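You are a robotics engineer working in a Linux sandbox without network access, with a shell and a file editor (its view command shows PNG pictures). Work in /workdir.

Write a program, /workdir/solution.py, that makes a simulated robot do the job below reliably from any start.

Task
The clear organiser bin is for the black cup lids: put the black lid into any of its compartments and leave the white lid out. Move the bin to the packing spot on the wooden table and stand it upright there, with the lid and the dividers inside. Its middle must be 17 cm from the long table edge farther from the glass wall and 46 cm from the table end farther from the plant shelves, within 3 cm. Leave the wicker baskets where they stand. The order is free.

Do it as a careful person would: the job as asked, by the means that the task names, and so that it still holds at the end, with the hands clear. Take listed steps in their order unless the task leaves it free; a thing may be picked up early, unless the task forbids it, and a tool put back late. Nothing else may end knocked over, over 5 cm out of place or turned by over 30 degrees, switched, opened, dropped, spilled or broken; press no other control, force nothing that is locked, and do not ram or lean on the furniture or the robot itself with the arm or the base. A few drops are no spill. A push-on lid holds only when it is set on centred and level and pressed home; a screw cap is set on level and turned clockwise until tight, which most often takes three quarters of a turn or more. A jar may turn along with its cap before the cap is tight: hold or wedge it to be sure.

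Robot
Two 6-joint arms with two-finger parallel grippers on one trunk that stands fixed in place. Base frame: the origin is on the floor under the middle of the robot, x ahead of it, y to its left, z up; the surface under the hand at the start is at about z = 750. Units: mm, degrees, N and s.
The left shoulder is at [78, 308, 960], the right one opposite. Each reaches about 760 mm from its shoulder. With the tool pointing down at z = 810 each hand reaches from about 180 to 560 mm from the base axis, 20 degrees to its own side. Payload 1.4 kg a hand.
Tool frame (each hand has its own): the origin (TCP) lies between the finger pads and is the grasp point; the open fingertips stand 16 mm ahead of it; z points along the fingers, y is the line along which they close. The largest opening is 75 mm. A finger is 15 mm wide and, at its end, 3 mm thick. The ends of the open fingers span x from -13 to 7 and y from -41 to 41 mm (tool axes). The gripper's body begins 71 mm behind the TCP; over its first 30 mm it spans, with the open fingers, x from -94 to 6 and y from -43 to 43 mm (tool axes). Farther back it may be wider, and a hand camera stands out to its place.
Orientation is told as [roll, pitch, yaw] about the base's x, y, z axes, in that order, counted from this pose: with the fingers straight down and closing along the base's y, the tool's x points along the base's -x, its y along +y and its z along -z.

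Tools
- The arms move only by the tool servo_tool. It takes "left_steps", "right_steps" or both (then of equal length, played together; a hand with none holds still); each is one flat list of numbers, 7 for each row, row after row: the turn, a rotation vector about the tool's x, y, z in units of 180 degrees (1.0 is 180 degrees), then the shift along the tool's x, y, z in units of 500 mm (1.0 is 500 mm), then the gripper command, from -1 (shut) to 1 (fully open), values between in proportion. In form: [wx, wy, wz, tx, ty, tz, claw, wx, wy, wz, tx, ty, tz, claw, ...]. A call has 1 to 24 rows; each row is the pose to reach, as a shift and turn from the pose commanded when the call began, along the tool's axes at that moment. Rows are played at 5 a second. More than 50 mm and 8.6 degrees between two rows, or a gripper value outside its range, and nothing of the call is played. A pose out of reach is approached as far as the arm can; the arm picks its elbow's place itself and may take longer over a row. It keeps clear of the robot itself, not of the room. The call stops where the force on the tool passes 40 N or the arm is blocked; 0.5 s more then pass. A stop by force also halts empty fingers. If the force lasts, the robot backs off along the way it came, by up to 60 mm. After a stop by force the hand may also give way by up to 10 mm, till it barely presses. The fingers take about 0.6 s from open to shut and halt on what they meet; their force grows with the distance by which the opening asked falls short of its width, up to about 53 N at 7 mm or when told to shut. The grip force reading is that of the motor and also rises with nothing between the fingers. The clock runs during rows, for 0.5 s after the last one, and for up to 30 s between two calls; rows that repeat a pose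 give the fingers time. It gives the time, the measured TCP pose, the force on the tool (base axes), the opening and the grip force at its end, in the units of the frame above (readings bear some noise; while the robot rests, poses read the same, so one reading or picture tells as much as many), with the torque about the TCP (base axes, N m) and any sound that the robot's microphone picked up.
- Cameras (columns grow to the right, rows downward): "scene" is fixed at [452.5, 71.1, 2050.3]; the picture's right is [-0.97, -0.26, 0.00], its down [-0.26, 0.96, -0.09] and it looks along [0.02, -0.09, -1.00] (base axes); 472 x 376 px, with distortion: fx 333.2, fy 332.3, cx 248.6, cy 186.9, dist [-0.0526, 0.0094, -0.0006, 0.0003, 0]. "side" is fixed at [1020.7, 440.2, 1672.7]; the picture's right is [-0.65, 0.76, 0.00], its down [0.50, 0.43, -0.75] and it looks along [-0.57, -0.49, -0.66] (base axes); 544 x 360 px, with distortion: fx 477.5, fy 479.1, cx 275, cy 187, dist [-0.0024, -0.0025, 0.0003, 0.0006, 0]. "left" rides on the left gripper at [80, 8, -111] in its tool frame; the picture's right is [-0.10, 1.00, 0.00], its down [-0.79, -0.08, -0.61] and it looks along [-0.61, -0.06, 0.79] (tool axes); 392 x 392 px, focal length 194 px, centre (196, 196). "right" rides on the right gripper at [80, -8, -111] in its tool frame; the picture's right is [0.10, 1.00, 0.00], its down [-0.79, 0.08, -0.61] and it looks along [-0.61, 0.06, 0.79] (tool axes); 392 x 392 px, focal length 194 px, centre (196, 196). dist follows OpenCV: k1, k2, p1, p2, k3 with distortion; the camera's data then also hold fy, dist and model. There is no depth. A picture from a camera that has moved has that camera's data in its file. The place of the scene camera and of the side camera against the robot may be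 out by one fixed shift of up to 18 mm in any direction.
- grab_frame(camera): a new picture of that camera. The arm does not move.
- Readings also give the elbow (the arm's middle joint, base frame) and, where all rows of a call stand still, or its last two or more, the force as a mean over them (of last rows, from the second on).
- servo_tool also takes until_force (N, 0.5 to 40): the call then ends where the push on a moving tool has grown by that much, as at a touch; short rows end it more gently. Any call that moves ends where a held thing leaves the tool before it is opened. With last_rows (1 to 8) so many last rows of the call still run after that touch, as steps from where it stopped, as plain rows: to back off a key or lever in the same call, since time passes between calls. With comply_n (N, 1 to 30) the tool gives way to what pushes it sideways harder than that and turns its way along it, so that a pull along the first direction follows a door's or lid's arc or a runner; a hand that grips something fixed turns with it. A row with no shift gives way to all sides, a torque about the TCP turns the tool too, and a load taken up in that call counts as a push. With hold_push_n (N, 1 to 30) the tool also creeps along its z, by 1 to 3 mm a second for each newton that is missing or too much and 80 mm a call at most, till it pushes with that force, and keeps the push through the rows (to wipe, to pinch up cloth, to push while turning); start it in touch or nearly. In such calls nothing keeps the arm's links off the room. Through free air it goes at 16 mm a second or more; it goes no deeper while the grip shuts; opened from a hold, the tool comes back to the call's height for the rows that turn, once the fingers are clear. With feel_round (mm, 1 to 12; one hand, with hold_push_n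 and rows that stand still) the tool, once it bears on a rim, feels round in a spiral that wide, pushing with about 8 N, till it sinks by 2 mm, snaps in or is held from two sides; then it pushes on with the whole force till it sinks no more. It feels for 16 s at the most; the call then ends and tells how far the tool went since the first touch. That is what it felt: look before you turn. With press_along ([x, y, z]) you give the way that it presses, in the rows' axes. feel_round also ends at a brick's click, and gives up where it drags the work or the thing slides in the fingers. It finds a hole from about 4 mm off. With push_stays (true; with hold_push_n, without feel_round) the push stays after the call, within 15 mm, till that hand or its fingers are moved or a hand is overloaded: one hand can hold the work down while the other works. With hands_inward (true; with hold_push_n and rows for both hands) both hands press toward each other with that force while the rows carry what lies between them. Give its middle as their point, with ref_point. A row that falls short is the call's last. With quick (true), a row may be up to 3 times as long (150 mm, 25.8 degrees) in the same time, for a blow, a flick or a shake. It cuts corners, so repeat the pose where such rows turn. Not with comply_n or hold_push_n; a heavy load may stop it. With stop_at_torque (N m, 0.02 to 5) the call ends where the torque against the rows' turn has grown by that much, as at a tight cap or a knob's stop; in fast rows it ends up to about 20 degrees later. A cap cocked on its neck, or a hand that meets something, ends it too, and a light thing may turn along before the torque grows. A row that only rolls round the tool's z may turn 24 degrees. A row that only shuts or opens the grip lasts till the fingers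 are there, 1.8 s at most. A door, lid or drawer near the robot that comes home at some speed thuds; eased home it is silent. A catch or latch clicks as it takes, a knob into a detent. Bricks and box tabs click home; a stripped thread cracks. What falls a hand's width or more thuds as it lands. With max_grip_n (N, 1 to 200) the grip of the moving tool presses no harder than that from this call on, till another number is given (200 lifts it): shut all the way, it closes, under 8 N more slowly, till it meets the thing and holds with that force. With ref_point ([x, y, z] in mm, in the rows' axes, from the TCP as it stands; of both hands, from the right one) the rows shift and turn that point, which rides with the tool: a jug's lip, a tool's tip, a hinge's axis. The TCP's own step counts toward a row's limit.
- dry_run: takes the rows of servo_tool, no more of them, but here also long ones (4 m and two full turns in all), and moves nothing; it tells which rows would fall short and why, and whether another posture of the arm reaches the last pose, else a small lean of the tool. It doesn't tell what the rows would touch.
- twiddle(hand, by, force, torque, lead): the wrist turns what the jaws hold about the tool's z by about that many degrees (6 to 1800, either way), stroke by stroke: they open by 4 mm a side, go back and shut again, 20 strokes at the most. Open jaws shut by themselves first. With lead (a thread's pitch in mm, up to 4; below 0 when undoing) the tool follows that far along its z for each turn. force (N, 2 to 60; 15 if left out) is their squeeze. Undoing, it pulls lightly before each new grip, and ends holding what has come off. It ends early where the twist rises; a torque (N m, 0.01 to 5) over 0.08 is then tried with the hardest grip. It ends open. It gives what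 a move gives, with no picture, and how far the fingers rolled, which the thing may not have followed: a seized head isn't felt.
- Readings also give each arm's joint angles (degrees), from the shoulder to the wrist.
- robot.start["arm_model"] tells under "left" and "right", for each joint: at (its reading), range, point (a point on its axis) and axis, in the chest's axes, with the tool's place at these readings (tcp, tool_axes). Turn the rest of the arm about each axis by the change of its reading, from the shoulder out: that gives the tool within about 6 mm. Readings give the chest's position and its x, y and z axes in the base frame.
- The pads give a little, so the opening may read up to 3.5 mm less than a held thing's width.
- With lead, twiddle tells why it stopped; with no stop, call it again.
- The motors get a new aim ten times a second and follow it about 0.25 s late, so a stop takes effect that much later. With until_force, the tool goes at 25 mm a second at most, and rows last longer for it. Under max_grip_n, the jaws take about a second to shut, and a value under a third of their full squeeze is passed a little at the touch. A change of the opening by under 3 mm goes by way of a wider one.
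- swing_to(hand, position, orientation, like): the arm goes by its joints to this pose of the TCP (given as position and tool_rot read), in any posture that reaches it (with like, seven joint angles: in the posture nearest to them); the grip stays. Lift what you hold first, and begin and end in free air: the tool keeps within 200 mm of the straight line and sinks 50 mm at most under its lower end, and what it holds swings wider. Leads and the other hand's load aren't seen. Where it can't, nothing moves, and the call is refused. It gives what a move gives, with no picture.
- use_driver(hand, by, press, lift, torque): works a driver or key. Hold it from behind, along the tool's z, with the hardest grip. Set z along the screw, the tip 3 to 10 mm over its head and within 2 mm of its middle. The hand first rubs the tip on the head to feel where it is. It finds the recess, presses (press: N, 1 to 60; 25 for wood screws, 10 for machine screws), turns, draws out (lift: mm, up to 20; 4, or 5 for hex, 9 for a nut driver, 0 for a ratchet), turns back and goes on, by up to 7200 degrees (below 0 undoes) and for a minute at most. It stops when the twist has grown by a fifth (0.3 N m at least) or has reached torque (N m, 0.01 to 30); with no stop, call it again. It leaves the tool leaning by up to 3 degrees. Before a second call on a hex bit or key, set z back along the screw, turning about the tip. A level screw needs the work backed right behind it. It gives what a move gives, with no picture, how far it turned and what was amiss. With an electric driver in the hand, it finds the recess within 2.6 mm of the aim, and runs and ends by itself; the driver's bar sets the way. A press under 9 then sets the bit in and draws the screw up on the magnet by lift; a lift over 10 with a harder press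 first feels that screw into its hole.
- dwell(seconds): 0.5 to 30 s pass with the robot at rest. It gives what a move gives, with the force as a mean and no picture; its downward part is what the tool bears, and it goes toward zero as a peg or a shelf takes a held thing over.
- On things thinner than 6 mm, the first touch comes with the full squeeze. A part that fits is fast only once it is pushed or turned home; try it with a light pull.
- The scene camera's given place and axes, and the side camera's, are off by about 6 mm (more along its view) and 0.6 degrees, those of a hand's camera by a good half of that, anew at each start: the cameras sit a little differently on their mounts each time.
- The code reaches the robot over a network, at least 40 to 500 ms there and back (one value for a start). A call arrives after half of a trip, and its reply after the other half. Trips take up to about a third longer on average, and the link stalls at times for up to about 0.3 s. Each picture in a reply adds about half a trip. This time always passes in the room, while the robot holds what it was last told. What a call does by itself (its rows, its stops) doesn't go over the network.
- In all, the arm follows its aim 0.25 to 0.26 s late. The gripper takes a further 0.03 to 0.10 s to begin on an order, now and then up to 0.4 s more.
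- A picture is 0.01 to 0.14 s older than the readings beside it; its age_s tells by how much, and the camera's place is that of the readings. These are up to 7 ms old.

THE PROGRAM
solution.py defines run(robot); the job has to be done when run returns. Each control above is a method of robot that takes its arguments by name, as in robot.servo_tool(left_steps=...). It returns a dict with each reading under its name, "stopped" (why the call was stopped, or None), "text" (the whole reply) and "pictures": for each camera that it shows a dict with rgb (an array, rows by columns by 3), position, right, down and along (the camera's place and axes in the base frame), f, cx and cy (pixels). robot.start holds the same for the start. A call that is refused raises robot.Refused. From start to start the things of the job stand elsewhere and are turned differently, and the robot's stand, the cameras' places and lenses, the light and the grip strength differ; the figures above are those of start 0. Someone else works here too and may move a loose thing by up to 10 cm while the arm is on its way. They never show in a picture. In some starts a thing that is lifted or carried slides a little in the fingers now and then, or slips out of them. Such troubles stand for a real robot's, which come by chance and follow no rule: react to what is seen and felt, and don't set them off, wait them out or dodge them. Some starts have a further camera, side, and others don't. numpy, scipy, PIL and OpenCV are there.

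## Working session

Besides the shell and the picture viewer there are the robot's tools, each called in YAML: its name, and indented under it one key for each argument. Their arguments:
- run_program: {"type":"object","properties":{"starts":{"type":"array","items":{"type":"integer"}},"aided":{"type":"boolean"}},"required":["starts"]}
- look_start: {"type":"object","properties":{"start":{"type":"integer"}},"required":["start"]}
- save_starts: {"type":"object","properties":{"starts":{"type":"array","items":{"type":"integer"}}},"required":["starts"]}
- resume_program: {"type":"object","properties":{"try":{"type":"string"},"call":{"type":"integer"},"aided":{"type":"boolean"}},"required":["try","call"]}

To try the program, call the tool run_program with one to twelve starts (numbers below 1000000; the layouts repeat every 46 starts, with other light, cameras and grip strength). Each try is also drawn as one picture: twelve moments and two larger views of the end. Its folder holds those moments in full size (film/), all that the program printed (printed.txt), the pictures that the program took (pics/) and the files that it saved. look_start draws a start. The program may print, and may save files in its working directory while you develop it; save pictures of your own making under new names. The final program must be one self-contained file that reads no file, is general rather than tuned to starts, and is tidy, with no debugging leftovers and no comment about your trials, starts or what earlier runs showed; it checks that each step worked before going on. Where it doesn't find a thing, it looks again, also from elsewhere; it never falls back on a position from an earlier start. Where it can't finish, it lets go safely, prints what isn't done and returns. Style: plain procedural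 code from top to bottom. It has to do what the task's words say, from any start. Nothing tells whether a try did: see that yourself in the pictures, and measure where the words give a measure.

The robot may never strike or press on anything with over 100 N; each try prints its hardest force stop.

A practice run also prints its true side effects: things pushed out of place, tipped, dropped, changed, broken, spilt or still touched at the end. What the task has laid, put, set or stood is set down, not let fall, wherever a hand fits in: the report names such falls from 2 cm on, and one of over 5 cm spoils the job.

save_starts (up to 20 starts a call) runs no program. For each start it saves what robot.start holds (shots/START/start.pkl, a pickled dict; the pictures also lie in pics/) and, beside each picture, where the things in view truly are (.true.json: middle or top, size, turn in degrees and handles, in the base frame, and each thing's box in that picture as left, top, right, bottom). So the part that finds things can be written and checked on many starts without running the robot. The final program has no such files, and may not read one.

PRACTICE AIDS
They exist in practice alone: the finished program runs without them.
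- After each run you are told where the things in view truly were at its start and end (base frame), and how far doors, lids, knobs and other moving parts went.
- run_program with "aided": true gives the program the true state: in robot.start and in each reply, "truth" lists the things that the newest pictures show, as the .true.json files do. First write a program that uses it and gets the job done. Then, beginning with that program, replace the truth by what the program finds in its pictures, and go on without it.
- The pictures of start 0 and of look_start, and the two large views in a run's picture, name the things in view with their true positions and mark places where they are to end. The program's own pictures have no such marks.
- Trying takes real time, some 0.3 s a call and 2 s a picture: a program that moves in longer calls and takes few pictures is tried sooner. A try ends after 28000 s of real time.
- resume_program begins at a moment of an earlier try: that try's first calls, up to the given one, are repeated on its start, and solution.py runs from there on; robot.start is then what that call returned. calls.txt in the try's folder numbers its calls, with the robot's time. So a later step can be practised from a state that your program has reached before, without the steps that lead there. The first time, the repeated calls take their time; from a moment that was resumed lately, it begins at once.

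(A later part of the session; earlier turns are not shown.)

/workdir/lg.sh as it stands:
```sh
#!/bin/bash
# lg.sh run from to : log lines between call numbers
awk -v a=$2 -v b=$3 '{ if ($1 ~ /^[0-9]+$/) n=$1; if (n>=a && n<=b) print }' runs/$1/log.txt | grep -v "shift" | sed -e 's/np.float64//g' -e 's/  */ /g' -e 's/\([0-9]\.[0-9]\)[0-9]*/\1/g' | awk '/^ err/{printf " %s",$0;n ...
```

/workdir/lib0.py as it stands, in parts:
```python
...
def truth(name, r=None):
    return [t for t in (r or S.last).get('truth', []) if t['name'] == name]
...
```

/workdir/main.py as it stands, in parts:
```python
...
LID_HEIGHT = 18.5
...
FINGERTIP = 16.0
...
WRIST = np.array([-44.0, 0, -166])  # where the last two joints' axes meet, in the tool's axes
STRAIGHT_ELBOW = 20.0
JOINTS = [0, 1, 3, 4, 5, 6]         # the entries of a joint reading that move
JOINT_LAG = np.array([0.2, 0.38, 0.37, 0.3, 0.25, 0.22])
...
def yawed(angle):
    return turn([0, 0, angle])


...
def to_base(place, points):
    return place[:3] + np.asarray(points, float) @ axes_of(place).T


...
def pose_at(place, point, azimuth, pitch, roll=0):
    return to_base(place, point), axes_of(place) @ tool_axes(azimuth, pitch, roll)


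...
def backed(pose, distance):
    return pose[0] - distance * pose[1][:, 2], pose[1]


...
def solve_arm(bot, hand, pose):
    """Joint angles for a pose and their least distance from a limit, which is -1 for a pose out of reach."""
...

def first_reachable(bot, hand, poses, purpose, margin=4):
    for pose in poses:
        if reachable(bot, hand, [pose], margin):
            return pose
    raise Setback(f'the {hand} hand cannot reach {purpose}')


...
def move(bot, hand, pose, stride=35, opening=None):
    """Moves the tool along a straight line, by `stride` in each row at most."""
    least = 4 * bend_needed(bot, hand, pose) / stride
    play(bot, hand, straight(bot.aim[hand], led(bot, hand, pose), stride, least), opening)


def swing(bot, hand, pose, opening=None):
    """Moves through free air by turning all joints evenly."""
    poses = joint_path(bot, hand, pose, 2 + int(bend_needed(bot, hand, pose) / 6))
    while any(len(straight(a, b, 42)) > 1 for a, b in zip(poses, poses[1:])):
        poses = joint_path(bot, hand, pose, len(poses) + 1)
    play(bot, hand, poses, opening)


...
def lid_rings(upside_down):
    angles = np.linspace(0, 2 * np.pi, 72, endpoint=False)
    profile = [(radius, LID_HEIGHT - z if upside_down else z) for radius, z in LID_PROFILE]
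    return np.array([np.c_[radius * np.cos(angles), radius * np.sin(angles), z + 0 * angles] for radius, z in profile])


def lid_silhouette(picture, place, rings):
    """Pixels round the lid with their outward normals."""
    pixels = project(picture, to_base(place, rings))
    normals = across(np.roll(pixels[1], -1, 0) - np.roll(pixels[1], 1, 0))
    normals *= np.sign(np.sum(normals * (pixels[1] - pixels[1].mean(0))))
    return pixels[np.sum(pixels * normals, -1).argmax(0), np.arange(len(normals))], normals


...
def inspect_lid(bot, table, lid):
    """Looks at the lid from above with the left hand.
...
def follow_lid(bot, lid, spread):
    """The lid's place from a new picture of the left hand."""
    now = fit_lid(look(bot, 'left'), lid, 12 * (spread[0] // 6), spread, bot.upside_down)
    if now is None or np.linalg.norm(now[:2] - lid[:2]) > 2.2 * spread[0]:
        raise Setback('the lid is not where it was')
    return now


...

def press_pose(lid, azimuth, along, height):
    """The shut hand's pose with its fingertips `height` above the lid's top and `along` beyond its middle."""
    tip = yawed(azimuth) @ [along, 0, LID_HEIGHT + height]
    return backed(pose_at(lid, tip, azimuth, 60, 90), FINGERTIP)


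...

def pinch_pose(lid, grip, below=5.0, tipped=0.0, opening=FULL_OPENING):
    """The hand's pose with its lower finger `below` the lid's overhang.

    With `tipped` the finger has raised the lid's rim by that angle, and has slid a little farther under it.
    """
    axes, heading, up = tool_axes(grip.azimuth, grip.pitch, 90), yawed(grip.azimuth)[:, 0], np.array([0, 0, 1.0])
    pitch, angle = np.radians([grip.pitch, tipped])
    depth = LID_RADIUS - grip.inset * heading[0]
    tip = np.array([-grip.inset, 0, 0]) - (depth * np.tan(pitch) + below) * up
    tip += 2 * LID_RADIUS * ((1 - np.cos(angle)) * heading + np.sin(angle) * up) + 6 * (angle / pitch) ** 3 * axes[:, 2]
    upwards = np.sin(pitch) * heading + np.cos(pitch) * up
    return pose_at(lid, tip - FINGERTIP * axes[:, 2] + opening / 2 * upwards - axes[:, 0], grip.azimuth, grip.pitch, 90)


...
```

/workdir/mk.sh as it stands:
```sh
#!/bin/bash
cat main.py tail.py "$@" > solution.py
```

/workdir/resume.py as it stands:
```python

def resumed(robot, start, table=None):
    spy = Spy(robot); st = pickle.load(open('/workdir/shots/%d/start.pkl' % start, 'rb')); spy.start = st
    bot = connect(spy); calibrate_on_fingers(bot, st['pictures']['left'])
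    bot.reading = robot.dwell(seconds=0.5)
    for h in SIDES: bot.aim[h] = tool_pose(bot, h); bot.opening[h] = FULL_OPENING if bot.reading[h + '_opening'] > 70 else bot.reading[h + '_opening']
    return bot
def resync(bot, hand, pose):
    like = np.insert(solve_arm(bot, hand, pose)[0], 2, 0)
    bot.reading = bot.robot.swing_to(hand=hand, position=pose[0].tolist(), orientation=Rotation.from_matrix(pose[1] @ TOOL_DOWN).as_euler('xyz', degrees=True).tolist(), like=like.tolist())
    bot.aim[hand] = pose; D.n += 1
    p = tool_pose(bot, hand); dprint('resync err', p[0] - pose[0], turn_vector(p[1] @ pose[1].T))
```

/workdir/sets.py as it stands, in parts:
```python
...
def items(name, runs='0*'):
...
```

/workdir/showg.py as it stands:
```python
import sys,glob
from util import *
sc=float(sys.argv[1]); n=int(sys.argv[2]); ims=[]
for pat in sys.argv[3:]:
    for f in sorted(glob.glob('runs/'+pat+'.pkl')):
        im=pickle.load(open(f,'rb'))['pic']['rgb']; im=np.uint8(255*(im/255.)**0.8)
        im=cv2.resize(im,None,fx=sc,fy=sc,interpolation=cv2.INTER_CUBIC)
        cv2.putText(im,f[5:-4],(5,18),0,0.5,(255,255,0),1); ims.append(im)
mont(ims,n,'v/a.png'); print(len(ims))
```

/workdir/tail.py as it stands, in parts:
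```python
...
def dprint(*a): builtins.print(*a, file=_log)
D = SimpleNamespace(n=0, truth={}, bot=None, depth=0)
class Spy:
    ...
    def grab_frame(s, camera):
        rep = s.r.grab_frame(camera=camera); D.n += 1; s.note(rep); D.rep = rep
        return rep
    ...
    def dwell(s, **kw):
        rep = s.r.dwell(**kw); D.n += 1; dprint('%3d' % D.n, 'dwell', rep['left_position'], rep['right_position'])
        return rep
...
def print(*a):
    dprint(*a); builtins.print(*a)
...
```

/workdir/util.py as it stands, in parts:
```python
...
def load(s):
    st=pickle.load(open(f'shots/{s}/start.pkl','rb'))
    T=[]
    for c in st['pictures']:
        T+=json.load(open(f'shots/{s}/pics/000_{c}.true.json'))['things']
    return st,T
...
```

```bash
cd /workdir && cp main.py main_v11.py && python - <<'E'
s=open('main.py').read()
i=s.index('def press_pose('); j=s.index('def pinch_pose(')
s=s[:i]+'''def press_pose(lid, azimuth, pitch, along, height):
    """The shut hand's pose with its fingertips `height` above the lid's top and `along` beyond its middle."""
    tip = yawed(azimuth) @ [along, 0, LID_HEIGHT + height]
    return backed(pose_at(lid, tip, azimuth, pitch, 90), FINGERTIP)


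def pull_lid_nearer(bot, lid, way):
    """Presses the fingertips on a lid that the hand cannot reach behind, as steeply as it can, and pulls it along."""
    slants = [(azimuth, pitch) for pitch in PRESS_PITCHES for azimuth in (0, -18, 18)]
    azimuth, pitch = max(slants, key=lambda slant: min(8, solve_arm(bot, 'left', press_pose(lid, *slant, -14, 12))[1]))
    swing(bot, 'left', press_pose(lid, azimuth, pitch, -50, 35), 0)
    lid = follow_lid(bot, lid, (12, 12, 12, 2.5))
    for along, height in ((-24, 12), (-24, -5), (-24 - way, -5), (-24 - way, 35)):
        move(bot, 'left', press_pose(lid, azimuth, pitch, along, height), 8)
    return np.r_[to_base(lid, yawed(azimuth) @ [-way, 0, 0]), lid[3:]]


'''+s[j:]
open('main.py','w').write(s)
E
cat > z2.py <<'E'

def run(robot):
    global PRESS_PITCHES
    bot = resumed(robot, 606); D.truth['white'] = dict(centre=[470, 328, 759])
    table = np.array(TABLE); bot.table_yaw = table[5]
    lid = np.array([674.3, 179.5, 853, 0, 0, -0.1])
    for PRESS_PITCHES in SEQ:
        lid, behind = inspect_lid(bot, table, lid)
        lid = pull_lid_nearer(bot, lid, 35)
    inspect_lid(bot, table, lid)
E
grep " survey" runs/068_start606/log.txt; T=$(grep " survey" runs/068_start606/log.txt | sed -e 's/.*\[ *//' -e 's/ *\]//' -e 's/  */,/g'); echo "TABLE=[$T]; SEQ=[(42,),(50,)]" > z2c.py; ./mk.sh resume.py z2c.py z2.py; cat z2c.py
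```

```text
    10 survey [ 260.9 -675.8  750.     0.     0.    -0.1]
TABLE=[260.9,-675.8,750.,0.,0.,-0.1]; SEQ=[(42,),(50,)]
```

save_starts:
  starts: [606]

```text
shots/606: start.pkl, pics/000_scene.true.json, pics/000_right.true.json, pics/000_left.true.json, pics/000_side.true.json
```

resume_program:
  try: "068_start606"
  call: 54
  aided: true

```text
start 606: the program ran to its end; ended at 133 s after 22 calls; force stops 0; side effects: none; picture: runs/070_start606/film.png
truly, at the start (base frame, mm): cup lid middle [620.0, 220.0, 863.0], turned -90.0 degrees; clear organiser bin middle [642.0, -361.0, 838.0], turned -90.0 degrees; wooden table top [720.0, 50.0, 750.0], turned -90.0 degrees; cup lid middle [470.0, 328.0, 759.0], turned -90.0 degrees; short divider middle [640.0, -301.0, 818.0], turned 0.0 degrees; long divider middle [637.0, -361.0, 818.0], turned -90.0 degrees; short divider middle [640.0, -421.0, 818.0], turned 0.0 degrees; large basket lid middle [700.0, 300.0, 849.0], turned -90.0 degrees; large lidded basket middle [700.0, 300.0, 797.0], turned -90.0 degrees
truly, at the end (base frame, mm): cup lid middle [664.0, 206.0, 863.0], turned -89.0 degrees; clear organiser bin middle [448.0, -200.0, 838.0], turned -92.0 degrees; wooden table top [720.0, 50.0, 750.0], turned -90.0 degrees; large basket lid middle [700.0, 300.0, 849.0], turned -90.0 degrees; large lidded basket middle [700.0, 300.0, 797.0], turned -90.0 degrees; cup lid middle [470.0, 328.0, 759.0], turned -90.0 degrees; short divider middle [447.0, -140.0, 818.0], turned -2.0 degrees
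```

```bash
cd /workdir && r=$(ls runs | tail -1); echo $r; ./lg.sh $r 0 99 | cut -c1-170
```

```text
070_start606

 TRUE black [695.0, 200.0, 863.0] yaw -89.0 tilt 0 [853.0, 872.0]
 TRUE clear organiser bin [448.0, -200.0, 838.0] yaw -92.0 tilt 0 [750.0, 926.0]
 1 reach a view of the lid [594.3 179.6 991.6] pitch 60 az -0
 2 106s swing left 23 p [593.9, 178.6, 997.4] F [2.8, -1.6, 2.4] open 74.7 0.0 q [ 20 42 50 60 99 -72]   err [-0.4 -1. 5.8] [-0.6 0.1 0.3]
 TRUE large basket lid [700.0, 300.0, 849.0] yaw -90.0 tilt 0 [845.0, 853.0]
 TRUE large lidded basket [700.0, 300.0, 797.0] yaw -90.0 tilt 0 [750.0, 845.0]
 3 find_lid [698.4 207.4 840. 0. 0. -0.1]
 3 fit_lid [700.5 206.9 836.3 2.5 2. -0.1]
 3 find_cover_edge ((108.0), (-3.0))
 4 109s swing left 7 p [642.8, 205.0, 907.1] F [2.8, -0.8, 1.5] open 0.1 40.5 q [ 17 41 83 11 101 -82]   err [ 1.9 -2.4 4.4] [-0.4 -0.2 0.4]
 5 fit_lid [703. 205.1 838. 3.7 3. -3.1]
 6 112s move left 6 p [671.1, 204.7, 886.7] F [-6.7, 1.7, 0.7] open 0.1 40.9 q [ 16 49 73 14 101 -83]   err [1.7 0.4 5.6] [-0.5 -0.4 0.2]
 7 113s move left 3 p [672.2, 204.2, 875.0] F [-2.8, 1.4, 2.6] open 0.1 40.6 q [ 16 50 75 11 101 -83]   err [ 3.7 -1.2 10.9] [-0.6 -1.1 0.2]
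 8 115s move left 7 p [634.8, 207.2, 863.8] F [5.9, -2.3, -1.8] open 0.1 40.8 q [ 17 44 88 6 102 -82]   err [ 1.2 -0. -2.3] [0.3 0.5 0.2]
 9 117s move left 6 p [636.5, 204.7, 903.0] F [2.4, 0.4, -3.9] open 0.1 40.5 q [ 17 41 83 13 102 -82]   err [ 0.8 0.1 -2.9] [0.1 0.6 0.1]
 10 reach a view of the lid [595.6 202.1 982.5] pitch 63 az 4
 11 120s swing left 7 p [596.7, 205.3, 988.8] F [1.1, -0.3, 1.0] open 74.8 0.1 q [ 17 43 50 61 100 -79]   err [1.1 3.2 6.3] [-0.1 -0.4 0.3]
 12 find_lid [694.4 207.4 840. 0. 0. -0.1]
 12 fit_lid [698.2 203.5 834.3 2.3 2. -0.1]
 12 find_cover_edge ((108.0), (-3.0))
 13 122s swing left 5 p [642.6, 202.7, 914.5] F [4.2, -0.9, 2.3] open 0.0 40.8 q [ 16 44 71 27 100 -80]   err [ 2.2 -1.4 12.3] [-0.7 -1. 0.5]
 14 fit_lid [702.1 204.9 838.4 3.5 2.8 -3.1]
 15 125s move left 7 p [671.5, 204.8, 889.2] F [-12.1, 2.9, -2.0] open 0.0 40.9 q [ 16 54 58 31 100 -82]   err [1.5 0.7 6.3] [-0.4 -0.6 0.5]
 16 127s move left 3 p [674.0, 204.1, 877.3] F [-7.1, 1.2, 1.8] open 0.0 40.3 q [ 16 55 60 28 100 -82]   err [ 4.8 -1. 11.4] [-0.3 -1.3 0.1]
 17 129s move left 8 p [642.7, 206.9, 877.6] F [7.0, -0.9, 0.9] open 0.0 41.0 q [ 16 46 75 20 101 -82]   err [ 8.4 -0. 9.9] [ 0.1 -1.8 0.3]
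 18 131s move left 6 p [636.9, 204.3, 903.6] F [3.2, -0.8, -1.1] open 0.0 40.5 q [ 17 45 70 30 101 -81]   err [ 0.7 -0.2 -4. ] [0.3 0.6 0.2]
 19 reach a view of the lid [594.2 202.5 982.5] pitch 63 az 3
 20 133s swing left 5 p [595.3, 205.7, 978.1] F [-8.3, 3.0, -3.3] open 75.1 0.0 q [ 18 44 51 61 100 -78]   err [ 1.1 3.2 -4.4] [0.5 0.9 0.4]
 TRUE black [664.0, 206.0, 863.0] yaw -89.0 tilt 0 [853.0, 872.0]
 21 find_lid [666.4 211.5 840. 0. 0. -0.1]
 21 fit_lid [667. 209.5 836.9 1.9 1.7 -0.1]
 21 find_cover_edge ((77.0), (-3.0))
```

```bash
cd /workdir && sed -i 's/for pitch in PRESS_PITCHES for azimuth in (0, -18, 18)\]/for pitch in (60, 55, 50) for azimuth in (0, -18, 18)]/' main.py && cat > z2.py <<'E'

def pull(bot, lid, way, azimuth, pitch):
    swing(bot, 'left', press_pose(lid, azimuth, pitch, -50, 35), 0)
    lid = follow_lid(bot, lid, (12, 12, 12, 2.5))
    for along, height in ((-24, 12), (-24, -5), (-24 - way, -5), (-24 - way, 35)):
        move(bot, 'left', press_pose(lid, azimuth, pitch, along, height), 8)
    return np.r_[to_base(lid, yawed(azimuth) @ [-way, 0, 0]), lid[3:]]
def run(robot):
    bot = resumed(robot, START); D.truth['white'] = dict(centre=WHITE)
    table = np.array(TABLE); bot.table_yaw = table[5]
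    lid = np.array([690, 179.5, 853, 0, 0, -0.1])
    for slant in SEQ:
        lid, behind = inspect_lid(bot, table, lid); dprint('SLANT', slant)
        lid = pull(bot, lid, 25, *slant)
    inspect_lid(bot, table, lid)
E
T=$(grep " survey" runs/065_start557/log.txt | sed -e 's/.*\[ *//' -e 's/ *\]//' -e 's/  */,/g'); echo "TABLE=[$T]; SEQ=[(-18,50),(0,50),(-18,55),(0,50)]; START=557; WHITE=[470,383,759]" > z2c.py; ./mk.sh resume.py z2c.py z2.py; cat z2c.py
```

```text
TABLE=[283.,-720.5,750.,0.,0.,-0.8]; SEQ=[(-18,50),(0,50),(-18,55),(0,50)]; START=557; WHITE=[470,383,759]
```

resume_program:
  try: "065_start557"
  call: 45
  aided: true

```text
start 557: the program crashed; ended at 98 s after 17 calls; force stops 0; side effects: none; picture: runs/071_start557/film.png
truly, at the start (base frame, mm): cup lid middle [620.0, 170.0, 863.0], turned -90.0 degrees; clear organiser bin middle [492.0, -169.0, 838.0], turned -90.0 degrees; wooden table top [720.0, 0.0, 750.0], turned -90.0 degrees; short divider middle [490.0, -229.0, 818.0], turned 0.0 degrees; cup lid middle [470.0, 383.0, 759.0], turned -90.0 degrees; long divider middle [487.0, -169.0, 818.0], turned -90.0 degrees; short divider middle [490.0, -109.0, 818.0], turned 0.0 degrees; large basket lid middle [700.0, 250.0, 849.0], turned -90.0 degrees; large lidded basket middle [700.0, 250.0, 797.0], turned -90.0 degrees
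truly, at the end (base frame, mm): cup lid middle [684.0, 179.0, 863.0], turned -96.0 degrees; clear organiser bin middle [449.0, -252.0, 838.0], turned -88.0 degrees; wooden table top [720.0, 0.0, 750.0], turned -90.0 degrees; large basket lid middle [700.0, 250.0, 849.0], turned -90.0 degrees; large lidded basket middle [700.0, 250.0, 797.0], turned -90.0 degrees; cup lid middle [470.0, 383.0, 759.0], turned -90.0 degrees; short divider middle [445.0, -192.0, 818.0], turned 2.0 degrees
Traceback (most recent call last):
  File "solution.py", line 1185, in run
    lid = pull(bot, lid, 25, *slant)
  File "solution.py", line 1175, in pull
    lid = follow_lid(bot, lid, (12, 12, 12, 2.5))
  File "solution.py", line 799, in follow_lid
    raise Setback('the lid is not where it was')
<run_path>.Setback: the lid is not where it was
```

```bash
cd /workdir && r=$(ls runs | tail -1); echo $r; ./lg.sh $r 0 99 | grep -E "TRUE black|SLANT|move|fit_lid" | sed -e 's/open.*\]   err/err/' | cut -c1-130
```

```text
071_start557
 TRUE black [704.0, 172.0, 863.0] yaw -96.0 tilt 0 [853.0, 872.0]
 3 fit_lid [705.8 181.7 827.8 0.5 2.5 -0.8]
SLANT (-18, 50)
 5 fit_lid [709.5 179.4 831. 0.4 3.3 1.2]
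 6 86s move left 7 p [681.7, 187.2, 882.6] F [-12.3, 2.4, -0.6] err [ 2.5 -1.8 6.9] [-0.4 -0.5 0.3]
 7 87s move left 3 p [682.7, 188.1, 871.4] F [0.7, -0.8, 1.9] err [ 4.5 -1. 12.7] [-0.4 -1. 0.3]
 8 89s move left 6 p [664.0, 193.7, 870.9] F [7.3, -2.6, 0.2] err [ 9.7 -2.6 10.8] [-0.7 -2.3 0.2]
 9 91s move left 6 p [658.3, 194.1, 897.7] F [-6.1, 1.0, -2.3] err [ 1.7 -1.9 -2.3] [-0. 0.5 0.1]
 TRUE black [684.0, 179.0, 863.0] yaw -96.0 tilt 0 [853.0, 872.0]
 14 fit_lid [682.1 187.2 825.2 1.4 1.9 -0.8]
SLANT (0, 50)
 16 fit_lid None
```

```bash
cd /workdir && ./lg.sh 071_start557 9 99 | cut -c1-170; ls runs/071_start557/*.pkl; python showg.py 1.5 2 '071_start557/g005_left' '071_start557/g016_left'
```

```text
 9 91s move left 6 p [658.3, 194.1, 897.7] F [-6.1, 1.0, -2.3] open 0.0 35.7 q [ 14 47 67 29 88 -92]   err [ 1.7 -1.9 -2.3] [-0. 0.5 0.1]
 10 reach a view of the lid [613.7 183.9 975.3] pitch 63 az 2
 11 94s swing left 8 p [614.2, 184.1, 972.1] F [9.0, -1.8, 0.9] open 75.0 0.1 q [ 19 58 24 74 99 -72]   err [ 0.5 0.2 -3.2] [-0.1 1.3 -0.1]
 TRUE black [684.0, 179.0, 863.0] yaw -96.0 tilt 0 [853.0, 872.0]
 13 dwell [615.4, 183.7, 971.6] [132.8, -589.1, 1020.2]
 14 find_lid [679.8 190. 825. 0. 0. -0.8]
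 14 fit_lid [682.1 187.2 825.2 1.4 1.9 -0.8]
 14 find_cover_edge ((98.0), (1.2))
SLANT (0, 50)
 15 98s swing left 9 p [626.0, 183.8, 896.9] F [0.2, -0.5, 0.1] open 0.2 39.7 q [ 20 45 73 27 104 -74]   err [ 1.9 -0.6 4.1] [-0.2 0.1 0.6]
 16 fit_lid None

runs/071_start557/g003_left.pkl
runs/071_start557/g005_left.pkl
runs/071_start557/g014_left.pkl
runs/071_start557/g016_left.pkl
2
```

View /workdir/v/a.png

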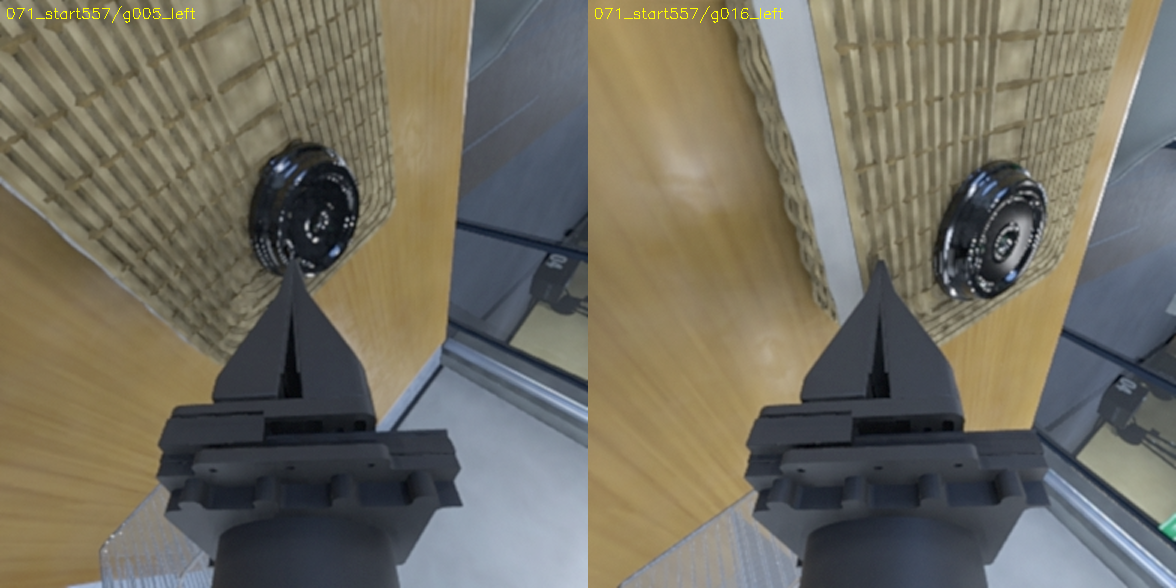

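```bash
cd /workdir && python - <<'E'
import pickle,numpy as np,cv2
import main as m
np.set_printoptions(suppress=True,precision=1)
ims=[]
for n,lid in (('005',[705.8,181.7,827.8,.5,2.5,1.2]),('014',[682.1,187.2,825.2,1.4,1.9,1.2]),('016',[682.1,187.2,825.2,1.4,1.9,1.2])):
    d=pickle.load(open(f'runs/071_start557/g{n}_left.pkl','rb')); p=d['pic']
    print(n,p['position'],p['along']*100,d['reading']['left_position'],d['reading']['left_tool_rot'],p.get('age_s'),d['truth']['black']['centre'],d['shift'])
    im=np.ascontiguousarray(p['rgb'][...,::-1])
    px,_=m.lid_silhouette(p,np.array(lid),m.lid_rings(False))
    for q in px: cv2.circle(im,tuple(np.int32(q)),1,(0,0,255),-1)
    ims.append(im)
cv2.imwrite('v/a.png',np.hstack(ims))
E
cat runs/071_start557/calls.txt | tail -9
```

```text
005 [619.4 294.5 990.6] [ 23.9 -71.1 -66.1] [652.5, 195.7, 898.0] [37.0, -0.6, -106.1] 0.02 [704.0, 172.0, 863.0] {'left': array([4.1, 0.4, 0.8]), 'right': array([0., 0., 0.]), 'scene': array([0., 0., 0.])}
014 [ 574.1  266.9 1075.4] [ 29.8 -60.  -74.3] [615.4, 183.7, 971.6] [25.6, 0.3, -88.9] 0.025 [684.0, 179.0, 863.0] {'left': array([4.1, 0.4, 0.8]), 'right': array([0., 0., 0.]), 'scene': array([0., 0., 0.])}
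016 [561.9 264.7 989.2] [ 45.3 -58.1 -67.6] [626.0, 183.8, 896.9] [38.0, 1.2, -88.2] 0.05 [684.0, 179.0, 863.0] {'left': array([4.1, 0.4, 0.8]), 'right': array([0., 0., 0.]), 'scene': array([0., 0., 0.])}
54 89.0 s servo_tool
55 91.0 s servo_tool
56 91.1 s dry_run
57 93.5 s servo_tool
58 93.6 s grab_frame
59 94.9 s dwell
60 95.0 s grab_frame
61 98.3 s servo_tool
62 98.3 s grab_frame
```

View /workdir/v/a.png

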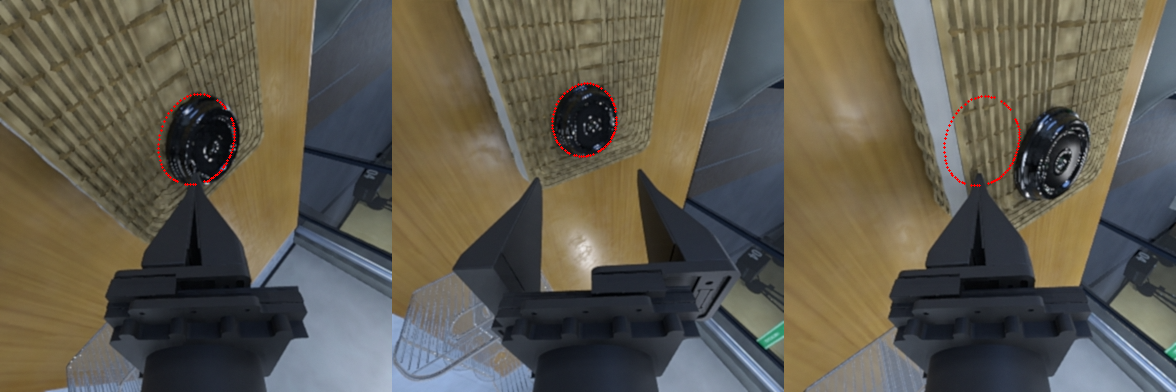

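```bash
cd /workdir && ls runs/071_start557/film runs/071_start557/pics | tr '\n' ' '; python -c "
import cv2
a=cv2.imread('runs/071_start557/film.png'); cv2.imwrite('v/a.png',a[400:])"
```

```text
runs/071_start557/film: 00_0s.png 01_15s.png 02_24s.png 03_35s.png 04_41s.png 05_52s.png 06_61s.png 07_72s.png 08_73s.png 09_86s.png 10_91s.png 11_98s.png  runs/071_start557/pics: 057_scene.json 057_scene.png 062_left.json 062_left.png 064_left.json 064_left.png 073_left.json 073_left.png 075_left.json 075_left.png 078_left.json 078_left.png 
```

View /workdir/v/a.png

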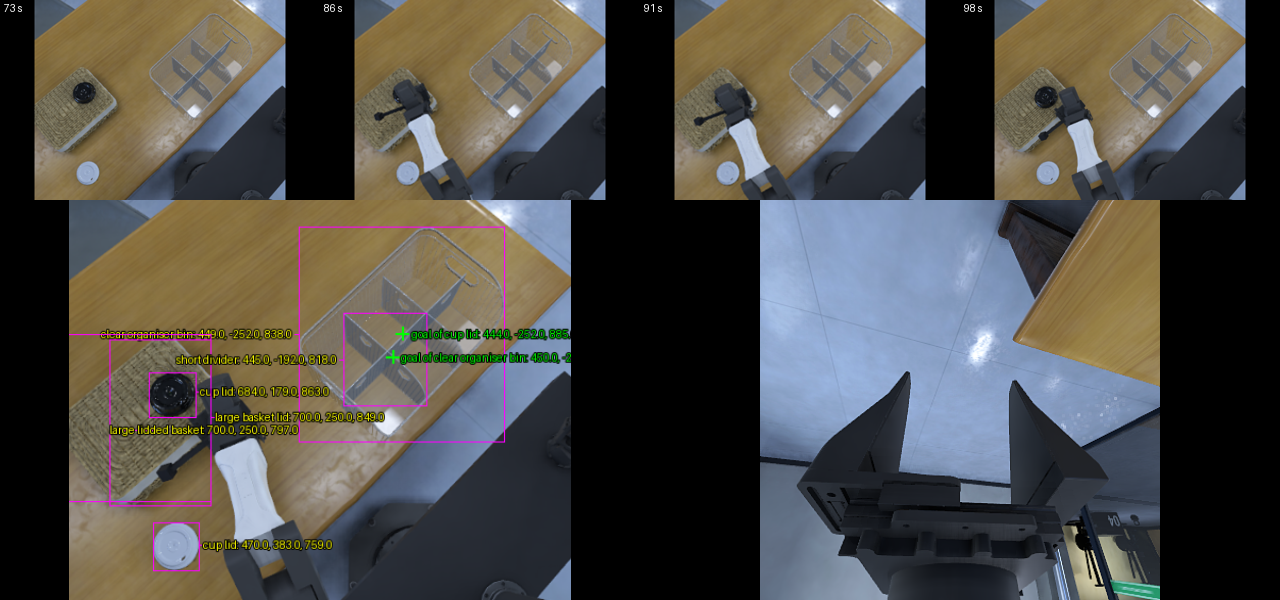

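```bash
cd /workdir && cat > z3.py <<'E'

def run(robot):
    for k in range(4):
        rep = robot.grab_frame(camera='left'); p = rep['pictures']['left']
        cv2.imwrite('k%d.png' % k, p['rgb'][..., ::-1]); r = robot.dwell(seconds=0.6)
        dprint(k, p['position'], r['left_position'], r['left_joint angles'], r['left_elbow'], r['left_wrist_force'])
E
./mk.sh z3.py
```

```text
(no output)
```

resume_program:
  try: "071_start557"
  call: 61

```text
start 557: the program ran to its end; ended at 104 s after 8 calls; force stops 0; side effects: none; picture: runs/072_start557/film.png
truly, at the start (base frame, mm): cup lid middle [620.0, 170.0, 863.0], turned -90.0 degrees; clear organiser bin middle [492.0, -169.0, 838.0], turned -90.0 degrees; wooden table top [720.0, 0.0, 750.0], turned -90.0 degrees; short divider middle [490.0, -229.0, 818.0], turned 0.0 degrees; cup lid middle [470.0, 383.0, 759.0], turned -90.0 degrees; long divider middle [487.0, -169.0, 818.0], turned -90.0 degrees; short divider middle [490.0, -109.0, 818.0], turned 0.0 degrees; large basket lid middle [700.0, 250.0, 849.0], turned -90.0 degrees; large lidded basket middle [700.0, 250.0, 797.0], turned -90.0 degrees
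truly, at the end (base frame, mm): cup lid middle [686.0, 178.0, 863.0], turned -96.0 degrees; clear organiser bin middle [449.0, -252.0, 838.0], turned -88.0 degrees; wooden table top [720.0, 0.0, 750.0], turned -90.0 degrees; large basket lid middle [700.0, 250.0, 849.0], turned -90.0 degrees; large lidded basket middle [700.0, 250.0, 797.0], turned -90.0 degrees; cup lid middle [470.0, 383.0, 759.0], turned -90.0 degrees; short divider middle [445.0, -192.0, 818.0], turned 2.0 degrees
```

```bash
cd /workdir && r=$(ls runs | tail -1); echo $r; cat runs/$r/log.txt; python -c "
import cv2,numpy as np
cv2.imwrite('v/a.png',np.hstack([cv2.imread('runs/$r/k%d.png'%k)[:260,50:350] for k in range(4)]))"
```

```text
072_start557
0 [ 561.   261.3 1001.8] [624.2, 185.3, 901.7] [19.6, 43.2, 0.0, 74.9, 25.1, 104.0, -73.8] [248.5, 233.8, 1151.0] [-10.1, 3.8, -1.7]
1 [559.  262.  994.9] [627.6, 184.0, 905.5] [19.6, 43.5, 0.0, 73.9, 25.3, 104.0, -73.8] [250.4, 234.0, 1149.3] [-4.6, 2.2, 0.0]
2 [561.4 261.1 997.5] [627.6, 184.0, 905.4] [19.6, 43.6, 0.0, 73.9, 25.3, 104.0, -73.8] [250.4, 234.0, 1149.3] [-5.8, 2.3, -0.1]
3 [561.4 261.1 997.5] [627.7, 184.0, 905.4] [19.6, 43.6, 0.0, 73.8, 25.3, 104.0, -73.8] [250.4, 234.0, 1149.3] [-5.7, 1.6, -0.7]
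```

View /workdir/v/a.png

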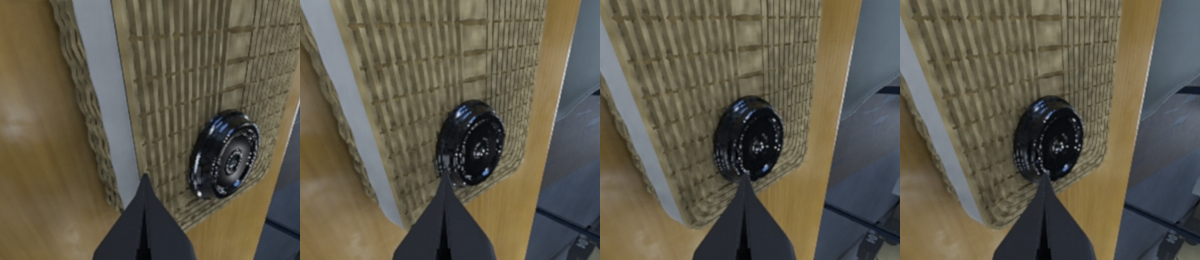

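```bash
cd /workdir && python - <<'E'
import glob,re,collections
c=collections.defaultdict(list)
for f in sorted(glob.glob('runs/06[1-8]*/log.txt')):
    prev=''
    for l in open(f):
        m=re.match(r'\s*\d+ \d+s (\w+) (left|right) .* q \[(.*?)\]',l)
        if m:
            e=int(m.group(3).split()[2])
            if e<45: c[(m.group(1),m.group(2),prev)].append(e)
            prev=''
        else:
            r=re.match(r'\s*\d+ reach (.*?) \[',l)
            if r: prev=r.group(1)
for k,v in c.items(): print(k,len(v),sorted(v))
print(sum(1 for f in glob.glob('runs/06[1-8]*/log.txt') for l in open(f) if ' dwell ' in l), len(glob.glob('runs/06[1-8]*/log.txt')))
E
```

```text
('move', 'left', 'a place above the things') 6 [37, 38, 40, 40, 41, 42]
('deepen_grip', 'left', '') 3 [26, 28, 44]
('set_fingers', 'left', '') 7 [18, 23, 27, 28, 42, 44, 44]
('move', 'left', '') 12 [19, 23, 23, 25, 27, 31, 33, 34, 42, 42, 44, 44]
('swing', 'right', 'the bin') 6 [32, 33, 33, 37, 38, 41]
('swing', 'left', 'a view of the lid') 3 [31, 34, 42]
7 73
```

```bash
cd /workdir && python - <<'E'
s=open('main.py').read()
def rep(a,b):
    global s
    assert s.count(a)==1,a; s=s.replace(a,b)
rep('''def first_reachable(bot, hand, poses, purpose, margin=4):
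    for pose in poses:
''','''def first_reachable(bot, hand, poses, purpose, margin=4):
    """The first pose that the hand can reach. Those that stretch the arm come last."""
    for pose in sorted(poses, key=lambda pose: solve_arm(bot, hand, pose)[0][2] < BENT_ELBOW):
''')
rep("STRAIGHT_ELBOW = 20.0\n","STRAIGHT_ELBOW, BENT_ELBOW = 20.0, 45.0\n")
rep("key=lambda slant: min(8, solve_arm","key=lambda slant: min(9, solve_arm")
open('main.py','w').write(s)
E
awk 'length>120' main.py; sed -n '/^def pull_lid_nearer/,/^def pinch_pose/p' main.py; ./mk.sh
```

```text
def pull_lid_nearer(bot, lid, way):
    """Presses the fingertips on a lid that the hand cannot reach behind, as steeply as it can, and pulls it along."""
    slants = [(azimuth, pitch) for pitch in (60, 55, 50) for azimuth in (0, -18, 18)]
    azimuth, pitch = max(slants, key=lambda slant: min(9, solve_arm(bot, 'left', press_pose(lid, *slant, -14, 12))[1]))
    swing(bot, 'left', press_pose(lid, azimuth, pitch, -50, 35), 0)
    lid = follow_lid(bot, lid, (12, 12, 12, 2.5))
    for along, height in ((-24, 12), (-24, -5), (-24 - way, -5), (-24 - way, 35)):
        move(bot, 'left', press_pose(lid, azimuth, pitch, along, height), 8)
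    return np.r_[to_base(lid, yawed(azimuth) @ [-way, 0, 0]), lid[3:]]


def pinch_pose(lid, grip, below=5.0, tipped=0.0, opening=FULL_OPENING):
```

run_program:
  starts: [606,557,582,415,649,695,741,647,693,616,626,640]
  aided: true

```text
start 606: the program ran to its end; ended at 159 s after 96 calls; force stops 0; side effects: none; picture: runs/073_start606/film.png
truly, at the start (base frame, mm): cup lid middle [620.0, 220.0, 863.0], turned -90.0 degrees; clear organiser bin middle [642.0, -361.0, 838.0], turned -90.0 degrees; wooden table top [720.0, 50.0, 750.0], turned -90.0 degrees; cup lid middle [470.0, 328.0, 759.0], turned -90.0 degrees; short divider middle [640.0, -301.0, 818.0], turned 0.0 degrees; long divider middle [637.0, -361.0, 818.0], turned -90.0 degrees; short divider middle [640.0, -421.0, 818.0], turned 0.0 degrees; large basket lid middle [700.0, 300.0, 849.0], turned -90.0 degrees; large lidded basket middle [700.0, 300.0, 797.0], turned -90.0 degrees
truly, at the end (base frame, mm): cup lid middle [388.0, -70.0, 763.0], turned -98.0 degrees; clear organiser bin middle [449.0, -200.0, 838.0], turned -92.0 degrees; wooden table top [720.0, 50.0, 750.0], turned -90.0 degrees
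Done: the bin stands on its spot with the black lid in it.

start 557: the program ran to its end; ended at 153 s after 96 calls; force stops 0; side effects: none; picture: runs/073_start557/film.png
truly, at the start (base frame, mm): cup lid middle [620.0, 170.0, 863.0], turned -90.0 degrees; clear organiser bin middle [492.0, -169.0, 838.0], turned -90.0 degrees; wooden table top [720.0, 0.0, 750.0], turned -90.0 degrees; short divider middle [490.0, -229.0, 818.0], turned 0.0 degrees; cup lid middle [470.0, 383.0, 759.0], turned -90.0 degrees; long divider middle [487.0, -169.0, 818.0], turned -90.0 degrees; short divider middle [490.0, -109.0, 818.0], turned 0.0 degrees; large basket lid middle [700.0, 250.0, 849.0], turned -90.0 degrees; large lidded basket middle [700.0, 250.0, 797.0], turned -90.0 degrees
truly, at the end (base frame, mm): cup lid middle [376.0, -123.0, 763.0], turned -107.0 degrees; clear organiser bin middle [448.0, -253.0, 838.0], turned -88.0 degrees; wooden table top [720.0, 0.0, 750.0], turned -90.0 degrees; paper cup middle [400.0, 830.0, 805.0], turned -80.0 degrees
Done: the bin stands on its spot with the black lid in it.

start 582: the program ran to its end; ended at 296 s after 129 calls; force stops 0; side effects: black lid was dropped, not set down; cup lid was let fall 16 cm into its place; picture: runs/073_start582/film.png
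truly, at the start (base frame, mm): cup lid middle [620.0, 220.0, 863.0], turned -90.0 degrees; clear organiser bin middle [706.0, -271.0, 838.0], turned -90.0 degrees; wooden table top [720.0, 50.0, 750.0], turned -90.0 degrees; cup lid middle [470.0, 432.0, 759.0], turned -90.0 degrees; large basket lid middle [700.0, 300.0, 849.0], turned -90.0 degrees; long divider middle [701.0, -271.0, 818.0], turned -90.0 degrees; short divider middle [704.0, -331.0, 818.0], turned 0.0 degrees; large lidded basket middle [700.0, 300.0, 797.0], turned -90.0 degrees; short divider middle [704.0, -211.0, 818.0], turned 0.0 degrees
truly, at the end (base frame, mm): cup lid middle [511.0, 223.0, 759.0], turned -70.0 degrees; clear organiser bin middle [449.0, -201.0, 838.0], turned -91.0 degrees; wooden table top [720.0, 50.0, 750.0], turned -90.0 degrees; cup lid middle [470.0, 432.0, 759.0], turned -90.0 degrees
Setback: the left hand stopped: stopped in row 4 (left hand): the held thing left the tool; the commanded pose is now the measured one
Setback: the lid lies on the table, where no finger gets under it
Setback: the lid lies on the table, where no finger gets under it
Setback: the lid lies on the table, where no finger gets under it
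Setback: the lid lies on the table, where no finger gets under it
Setback: the lid lies on the table, where no finger gets under it
Setback: the lid lies on the table, where no finger gets under it
Setback: the lid lies on the table, where no finger gets under it
Setback: the lid lies on the table, where no finger gets under it
Setback: the lid lies on the table, where no finger gets under it
Not done: the black lid is not in the bin

start 415: the program ran to its end; ended at 184 s after 99 calls; force stops 0; side effects: none; picture: runs/073_start415/film.png
truly, at the start (base frame, mm): cup lid middle [283.0, 523.0, 863.0], turned -45.0 degrees; clear organiser bin middle [598.0, 76.0, 838.0], turned -45.0 degrees; wooden table top [474.0, 474.0, 750.0], turned -45.0 degrees; large basket lid middle [283.0, 636.0, 849.0], turned -45.0 degrees; large lidded basket middle [283.0, 636.0, 797.0], turned -45.0 degrees; cup lid middle [110.0, 484.0, 759.0], turned -45.0 degrees; short divider middle [639.0, 32.0, 818.0], turned 45.0 degrees; long divider middle [595.0, 73.0, 818.0], turned -45.0 degrees
truly, at the end (base frame, mm): cup lid middle [323.0, 152.0, 763.0], turned -107.0 degrees; clear organiser bin middle [457.0, 107.0, 838.0], turned -47.0 degrees; wooden table top [474.0, 474.0, 750.0], turned -45.0 degrees; cup lid middle [110.0, 484.0, 759.0], turned -45.0 degrees; large basket lid middle [283.0, 636.0, 849.0], turned -45.0 degrees; large lidded basket middle [283.0, 636.0, 797.0], turned -45.0 degrees
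Done: the bin stands on its spot with the black lid in it.

start 649: the program ran to its end; ended at 259 s after 123 calls; force stops 0; side effects: none; picture: runs/073_start649/film.png
truly, at the start (base frame, mm): cup lid middle [620.0, 170.0, 863.0], turned -90.0 degrees; clear organiser bin middle [492.0, -169.0, 838.0], turned -90.0 degrees; wooden table top [720.0, 0.0, 750.0], turned -90.0 degrees; short divider middle [490.0, -229.0, 818.0], turned 0.0 degrees; cup lid middle [470.0, 383.0, 759.0], turned -90.0 degrees; long divider middle [487.0, -169.0, 818.0], turned -90.0 degrees; short divider middle [490.0, -109.0, 818.0], turned 0.0 degrees; large basket lid middle [700.0, 250.0, 849.0], turned -90.0 degrees; large lidded basket middle [700.0, 250.0, 797.0], turned -90.0 degrees
truly, at the end (base frame, mm): cup lid middle [378.0, -119.0, 763.0], turned -108.0 degrees; clear organiser bin middle [450.0, -248.0, 838.0], turned -88.0 degrees; wooden table top [720.0, 0.0, 750.0], turned -90.0 degrees; paper cup middle [400.0, 830.0, 805.0], turned -80.0 degrees
Setback: the lid is not where it was
Done: the bin stands on its spot with the black lid in it.

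start 695: the program ran to its end; ended at 152 s after 91 calls; force stops 0; side effects: none; picture: runs/073_start695/film.png
truly, at the start (base frame, mm): cup lid middle [620.0, 170.0, 863.0], turned -90.0 degrees; clear organiser bin middle [492.0, -169.0, 838.0], turned -90.0 degrees; wooden table top [720.0, 0.0, 750.0], turned -90.0 degrees; short divider middle [490.0, -229.0, 818.0], turned 0.0 degrees; cup lid middle [470.0, 383.0, 759.0], turned -90.0 degrees; long divider middle [487.0, -169.0, 818.0], turned -90.0 degrees; short divider middle [490.0, -109.0, 818.0], turned 0.0 degrees; large basket lid middle [700.0, 250.0, 849.0], turned -90.0 degrees; large lidded basket middle [700.0, 250.0, 797.0], turned -90.0 degrees
truly, at the end (base frame, mm): cup lid middle [391.0, -131.0, 763.0], turned -53.0 degrees; clear organiser bin middle [451.0, -246.0, 838.0], turned -89.0 degrees; wooden table top [720.0, 0.0, 750.0], turned -90.0 degrees
Setback: the left hand stopped: stopped in row 3 (left hand): the held thing left the tool; the commanded pose is now the measured one
Done: the bin stands on its spot with the black lid in it.

start 741: the program ran to its end; ended at 203 s after 117 calls; force stops 0; side effects: none; picture: runs/073_start741/film.png
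truly, at the start (base frame, mm): cup lid middle [620.0, 170.0, 863.0], turned -90.0 degrees; clear organiser bin middle [492.0, -169.0, 838.0], turned -90.0 degrees; wooden table top [720.0, 0.0, 750.0], turned -90.0 degrees; short divider middle [490.0, -229.0, 818.0], turned 0.0 degrees; cup lid middle [470.0, 383.0, 759.0], turned -90.0 degrees; long divider middle [487.0, -169.0, 818.0], turned -90.0 degrees; short divider middle [490.0, -109.0, 818.0], turned 0.0 degrees; large basket lid middle [700.0, 250.0, 849.0], turned -90.0 degrees; large lidded basket middle [700.0, 250.0, 797.0], turned -90.0 degrees
truly, at the end (base frame, mm): cup lid middle [379.0, -122.0, 763.0], turned -106.0 degrees; clear organiser bin middle [448.0, -251.0, 838.0], turned -88.0 degrees; wooden table top [720.0, 0.0, 750.0], turned -90.0 degrees
Setback: the lid is not where it was
Done: the bin stands on its spot with the black lid in it.

start 647: the program ran to its end; ended at 190 s after 101 calls; force stops 0; side effects: none; picture: runs/073_start647/film.png
truly, at the start (base frame, mm): cup lid middle [620.0, 170.0, 863.0], turned -90.0 degrees; clear organiser bin middle [524.0, -177.0, 838.0], turned -90.0 degrees; short divider middle [522.0, -237.0, 818.0], turned 0.0 degrees; long divider middle [519.0, -177.0, 818.0], turned -90.0 degrees; short divider middle [522.0, -117.0, 818.0], turned 0.0 degrees; cup lid middle [470.0, 557.0, 759.0], turned -90.0 degrees; large basket lid middle [700.0, 250.0, 849.0], turned -90.0 degrees; large lidded basket middle [700.0, 250.0, 797.0], turned -90.0 degrees
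truly, at the end (base frame, mm): cup lid middle [377.0, -123.0, 763.0], turned -109.0 degrees; clear organiser bin middle [446.0, -248.0, 838.0], turned -89.0 degrees; wooden table top [720.0, 0.0, 750.0], turned -90.0 degrees; cup lid middle [470.0, 557.0, 759.0], turned -90.0 degrees
Done: the bin stands on its spot with the black lid in it.

start 693: the program ran to its end; ended at 189 s after 101 calls; force stops 0; side effects: none; picture: runs/073_start693/film.png
truly, at the start (base frame, mm): cup lid middle [620.0, 170.0, 863.0], turned -90.0 degrees; clear organiser bin middle [524.0, -177.0, 838.0], turned -90.0 degrees; wooden table top [720.0, 0.0, 750.0], turned -90.0 degrees; short divider middle [522.0, -237.0, 818.0], turned 0.0 degrees; long divider middle [519.0, -177.0, 818.0], turned -90.0 degrees; short divider middle [522.0, -117.0, 818.0], turned 0.0 degrees; cup lid middle [470.0, 557.0, 759.0], turned -90.0 degrees; large basket lid middle [700.0, 250.0, 849.0], turned -90.0 degrees; large lidded basket middle [700.0, 250.0, 797.0], turned -90.0 degrees
truly, at the end (base frame, mm): cup lid middle [378.0, -124.0, 763.0], turned -107.0 degrees; clear organiser bin middle [450.0, -248.0, 838.0], turned -88.0 degrees; wooden table top [720.0, 0.0, 750.0], turned -90.0 degrees; cup lid middle [470.0, 557.0, 759.0], turned -90.0 degrees
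Done: the bin stands on its spot with the black lid in it.

start 616: the program ran to its end; ended at 206 s after 117 calls; force stops 0; side effects: none; picture: runs/073_start616/film.png
truly, at the start (base frame, mm): cup lid middle [620.0, 170.0, 863.0], turned -90.0 degrees; clear organiser bin middle [575.0, -369.0, 838.0], turned -90.0 degrees; wooden table top [720.0, 0.0, 750.0], turned -90.0 degrees; cup lid middle [470.0, 265.0, 759.0], turned -90.0 degrees; short divider middle [573.0, -309.0, 818.0], turned 0.0 degrees; long divider middle [570.0, -369.0, 818.0], turned -90.0 degrees; short divider middle [573.0, -429.0, 818.0], turned 0.0 degrees; large basket lid middle [700.0, 250.0, 849.0], turned -90.0 degrees; large lidded basket middle [700.0, 250.0, 797.0], turned -90.0 degrees
truly, at the end (base frame, mm): cup lid middle [387.0, -121.0, 763.0], turned -103.0 degrees; clear organiser bin middle [449.0, -252.0, 838.0], turned -92.0 degrees; wooden table top [720.0, 0.0, 750.0], turned -90.0 degrees
Setback: the lid is not where it was
Done: the bin stands on its spot with the black lid in it.

start 626: the program ran to its end; ended at 177 s after 101 calls; force stops 0; side effects: none; picture: runs/073_start626/film.png
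truly, at the start (base frame, mm): cup lid middle [620.0, 170.0, 863.0], turned -90.0 degrees; clear organiser bin middle [632.0, -202.0, 838.0], turned -90.0 degrees; wooden table top [720.0, 0.0, 750.0], turned -90.0 degrees; cup lid middle [470.0, 492.0, 759.0], turned -90.0 degrees; short divider middle [630.0, -262.0, 818.0], turned 0.0 degrees; long divider middle [627.0, -202.0, 818.0], turned -90.0 degrees; short divider middle [630.0, -142.0, 818.0], turned 0.0 degrees; large basket lid middle [700.0, 250.0, 849.0], turned -90.0 degrees; large lidded basket middle [700.0, 250.0, 797.0], turned -90.0 degrees
truly, at the end (base frame, mm): cup lid middle [380.0, -117.0, 763.0], turned -111.0 degrees; clear organiser bin middle [447.0, -248.0, 838.0], turned -90.0 degrees; wooden table top [720.0, 0.0, 750.0], turned -90.0 degrees; cup lid middle [470.0, 492.0, 759.0], turned -90.0 degrees
Done: the bin stands on its spot with the black lid in it.

start 640: the program ran to its end; ended at 154 s after 96 calls; force stops 0; side effects: none; picture: runs/073_start640/film.png
truly, at the start (base frame, mm): cup lid middle [620.0, 170.0, 863.0], turned -90.0 degrees; clear organiser bin middle [630.0, -348.0, 838.0], turned -90.0 degrees; wooden table top [720.0, 0.0, 750.0], turned -90.0 degrees; cup lid middle [470.0, 454.0, 759.0], turned -90.0 degrees; long divider middle [625.0, -348.0, 818.0], turned -90.0 degrees; short divider middle [628.0, -288.0, 818.0], turned 0.0 degrees; short divider middle [628.0, -408.0, 818.0], turned 0.0 degrees; large basket lid middle [700.0, 250.0, 849.0], turned -90.0 degrees; large lidded basket middle [700.0, 250.0, 797.0], turned -90.0 degrees
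truly, at the end (base frame, mm): cup lid middle [385.0, -114.0, 763.0], turned -109.0 degrees; clear organiser bin middle [453.0, -245.0, 838.0], turned -90.0 degrees; wooden table top [720.0, 0.0, 750.0], turned -90.0 degrees; cup lid middle [470.0, 454.0, 759.0], turned -90.0 degrees
Done: the bin stands on its spot with the black lid in it.
```

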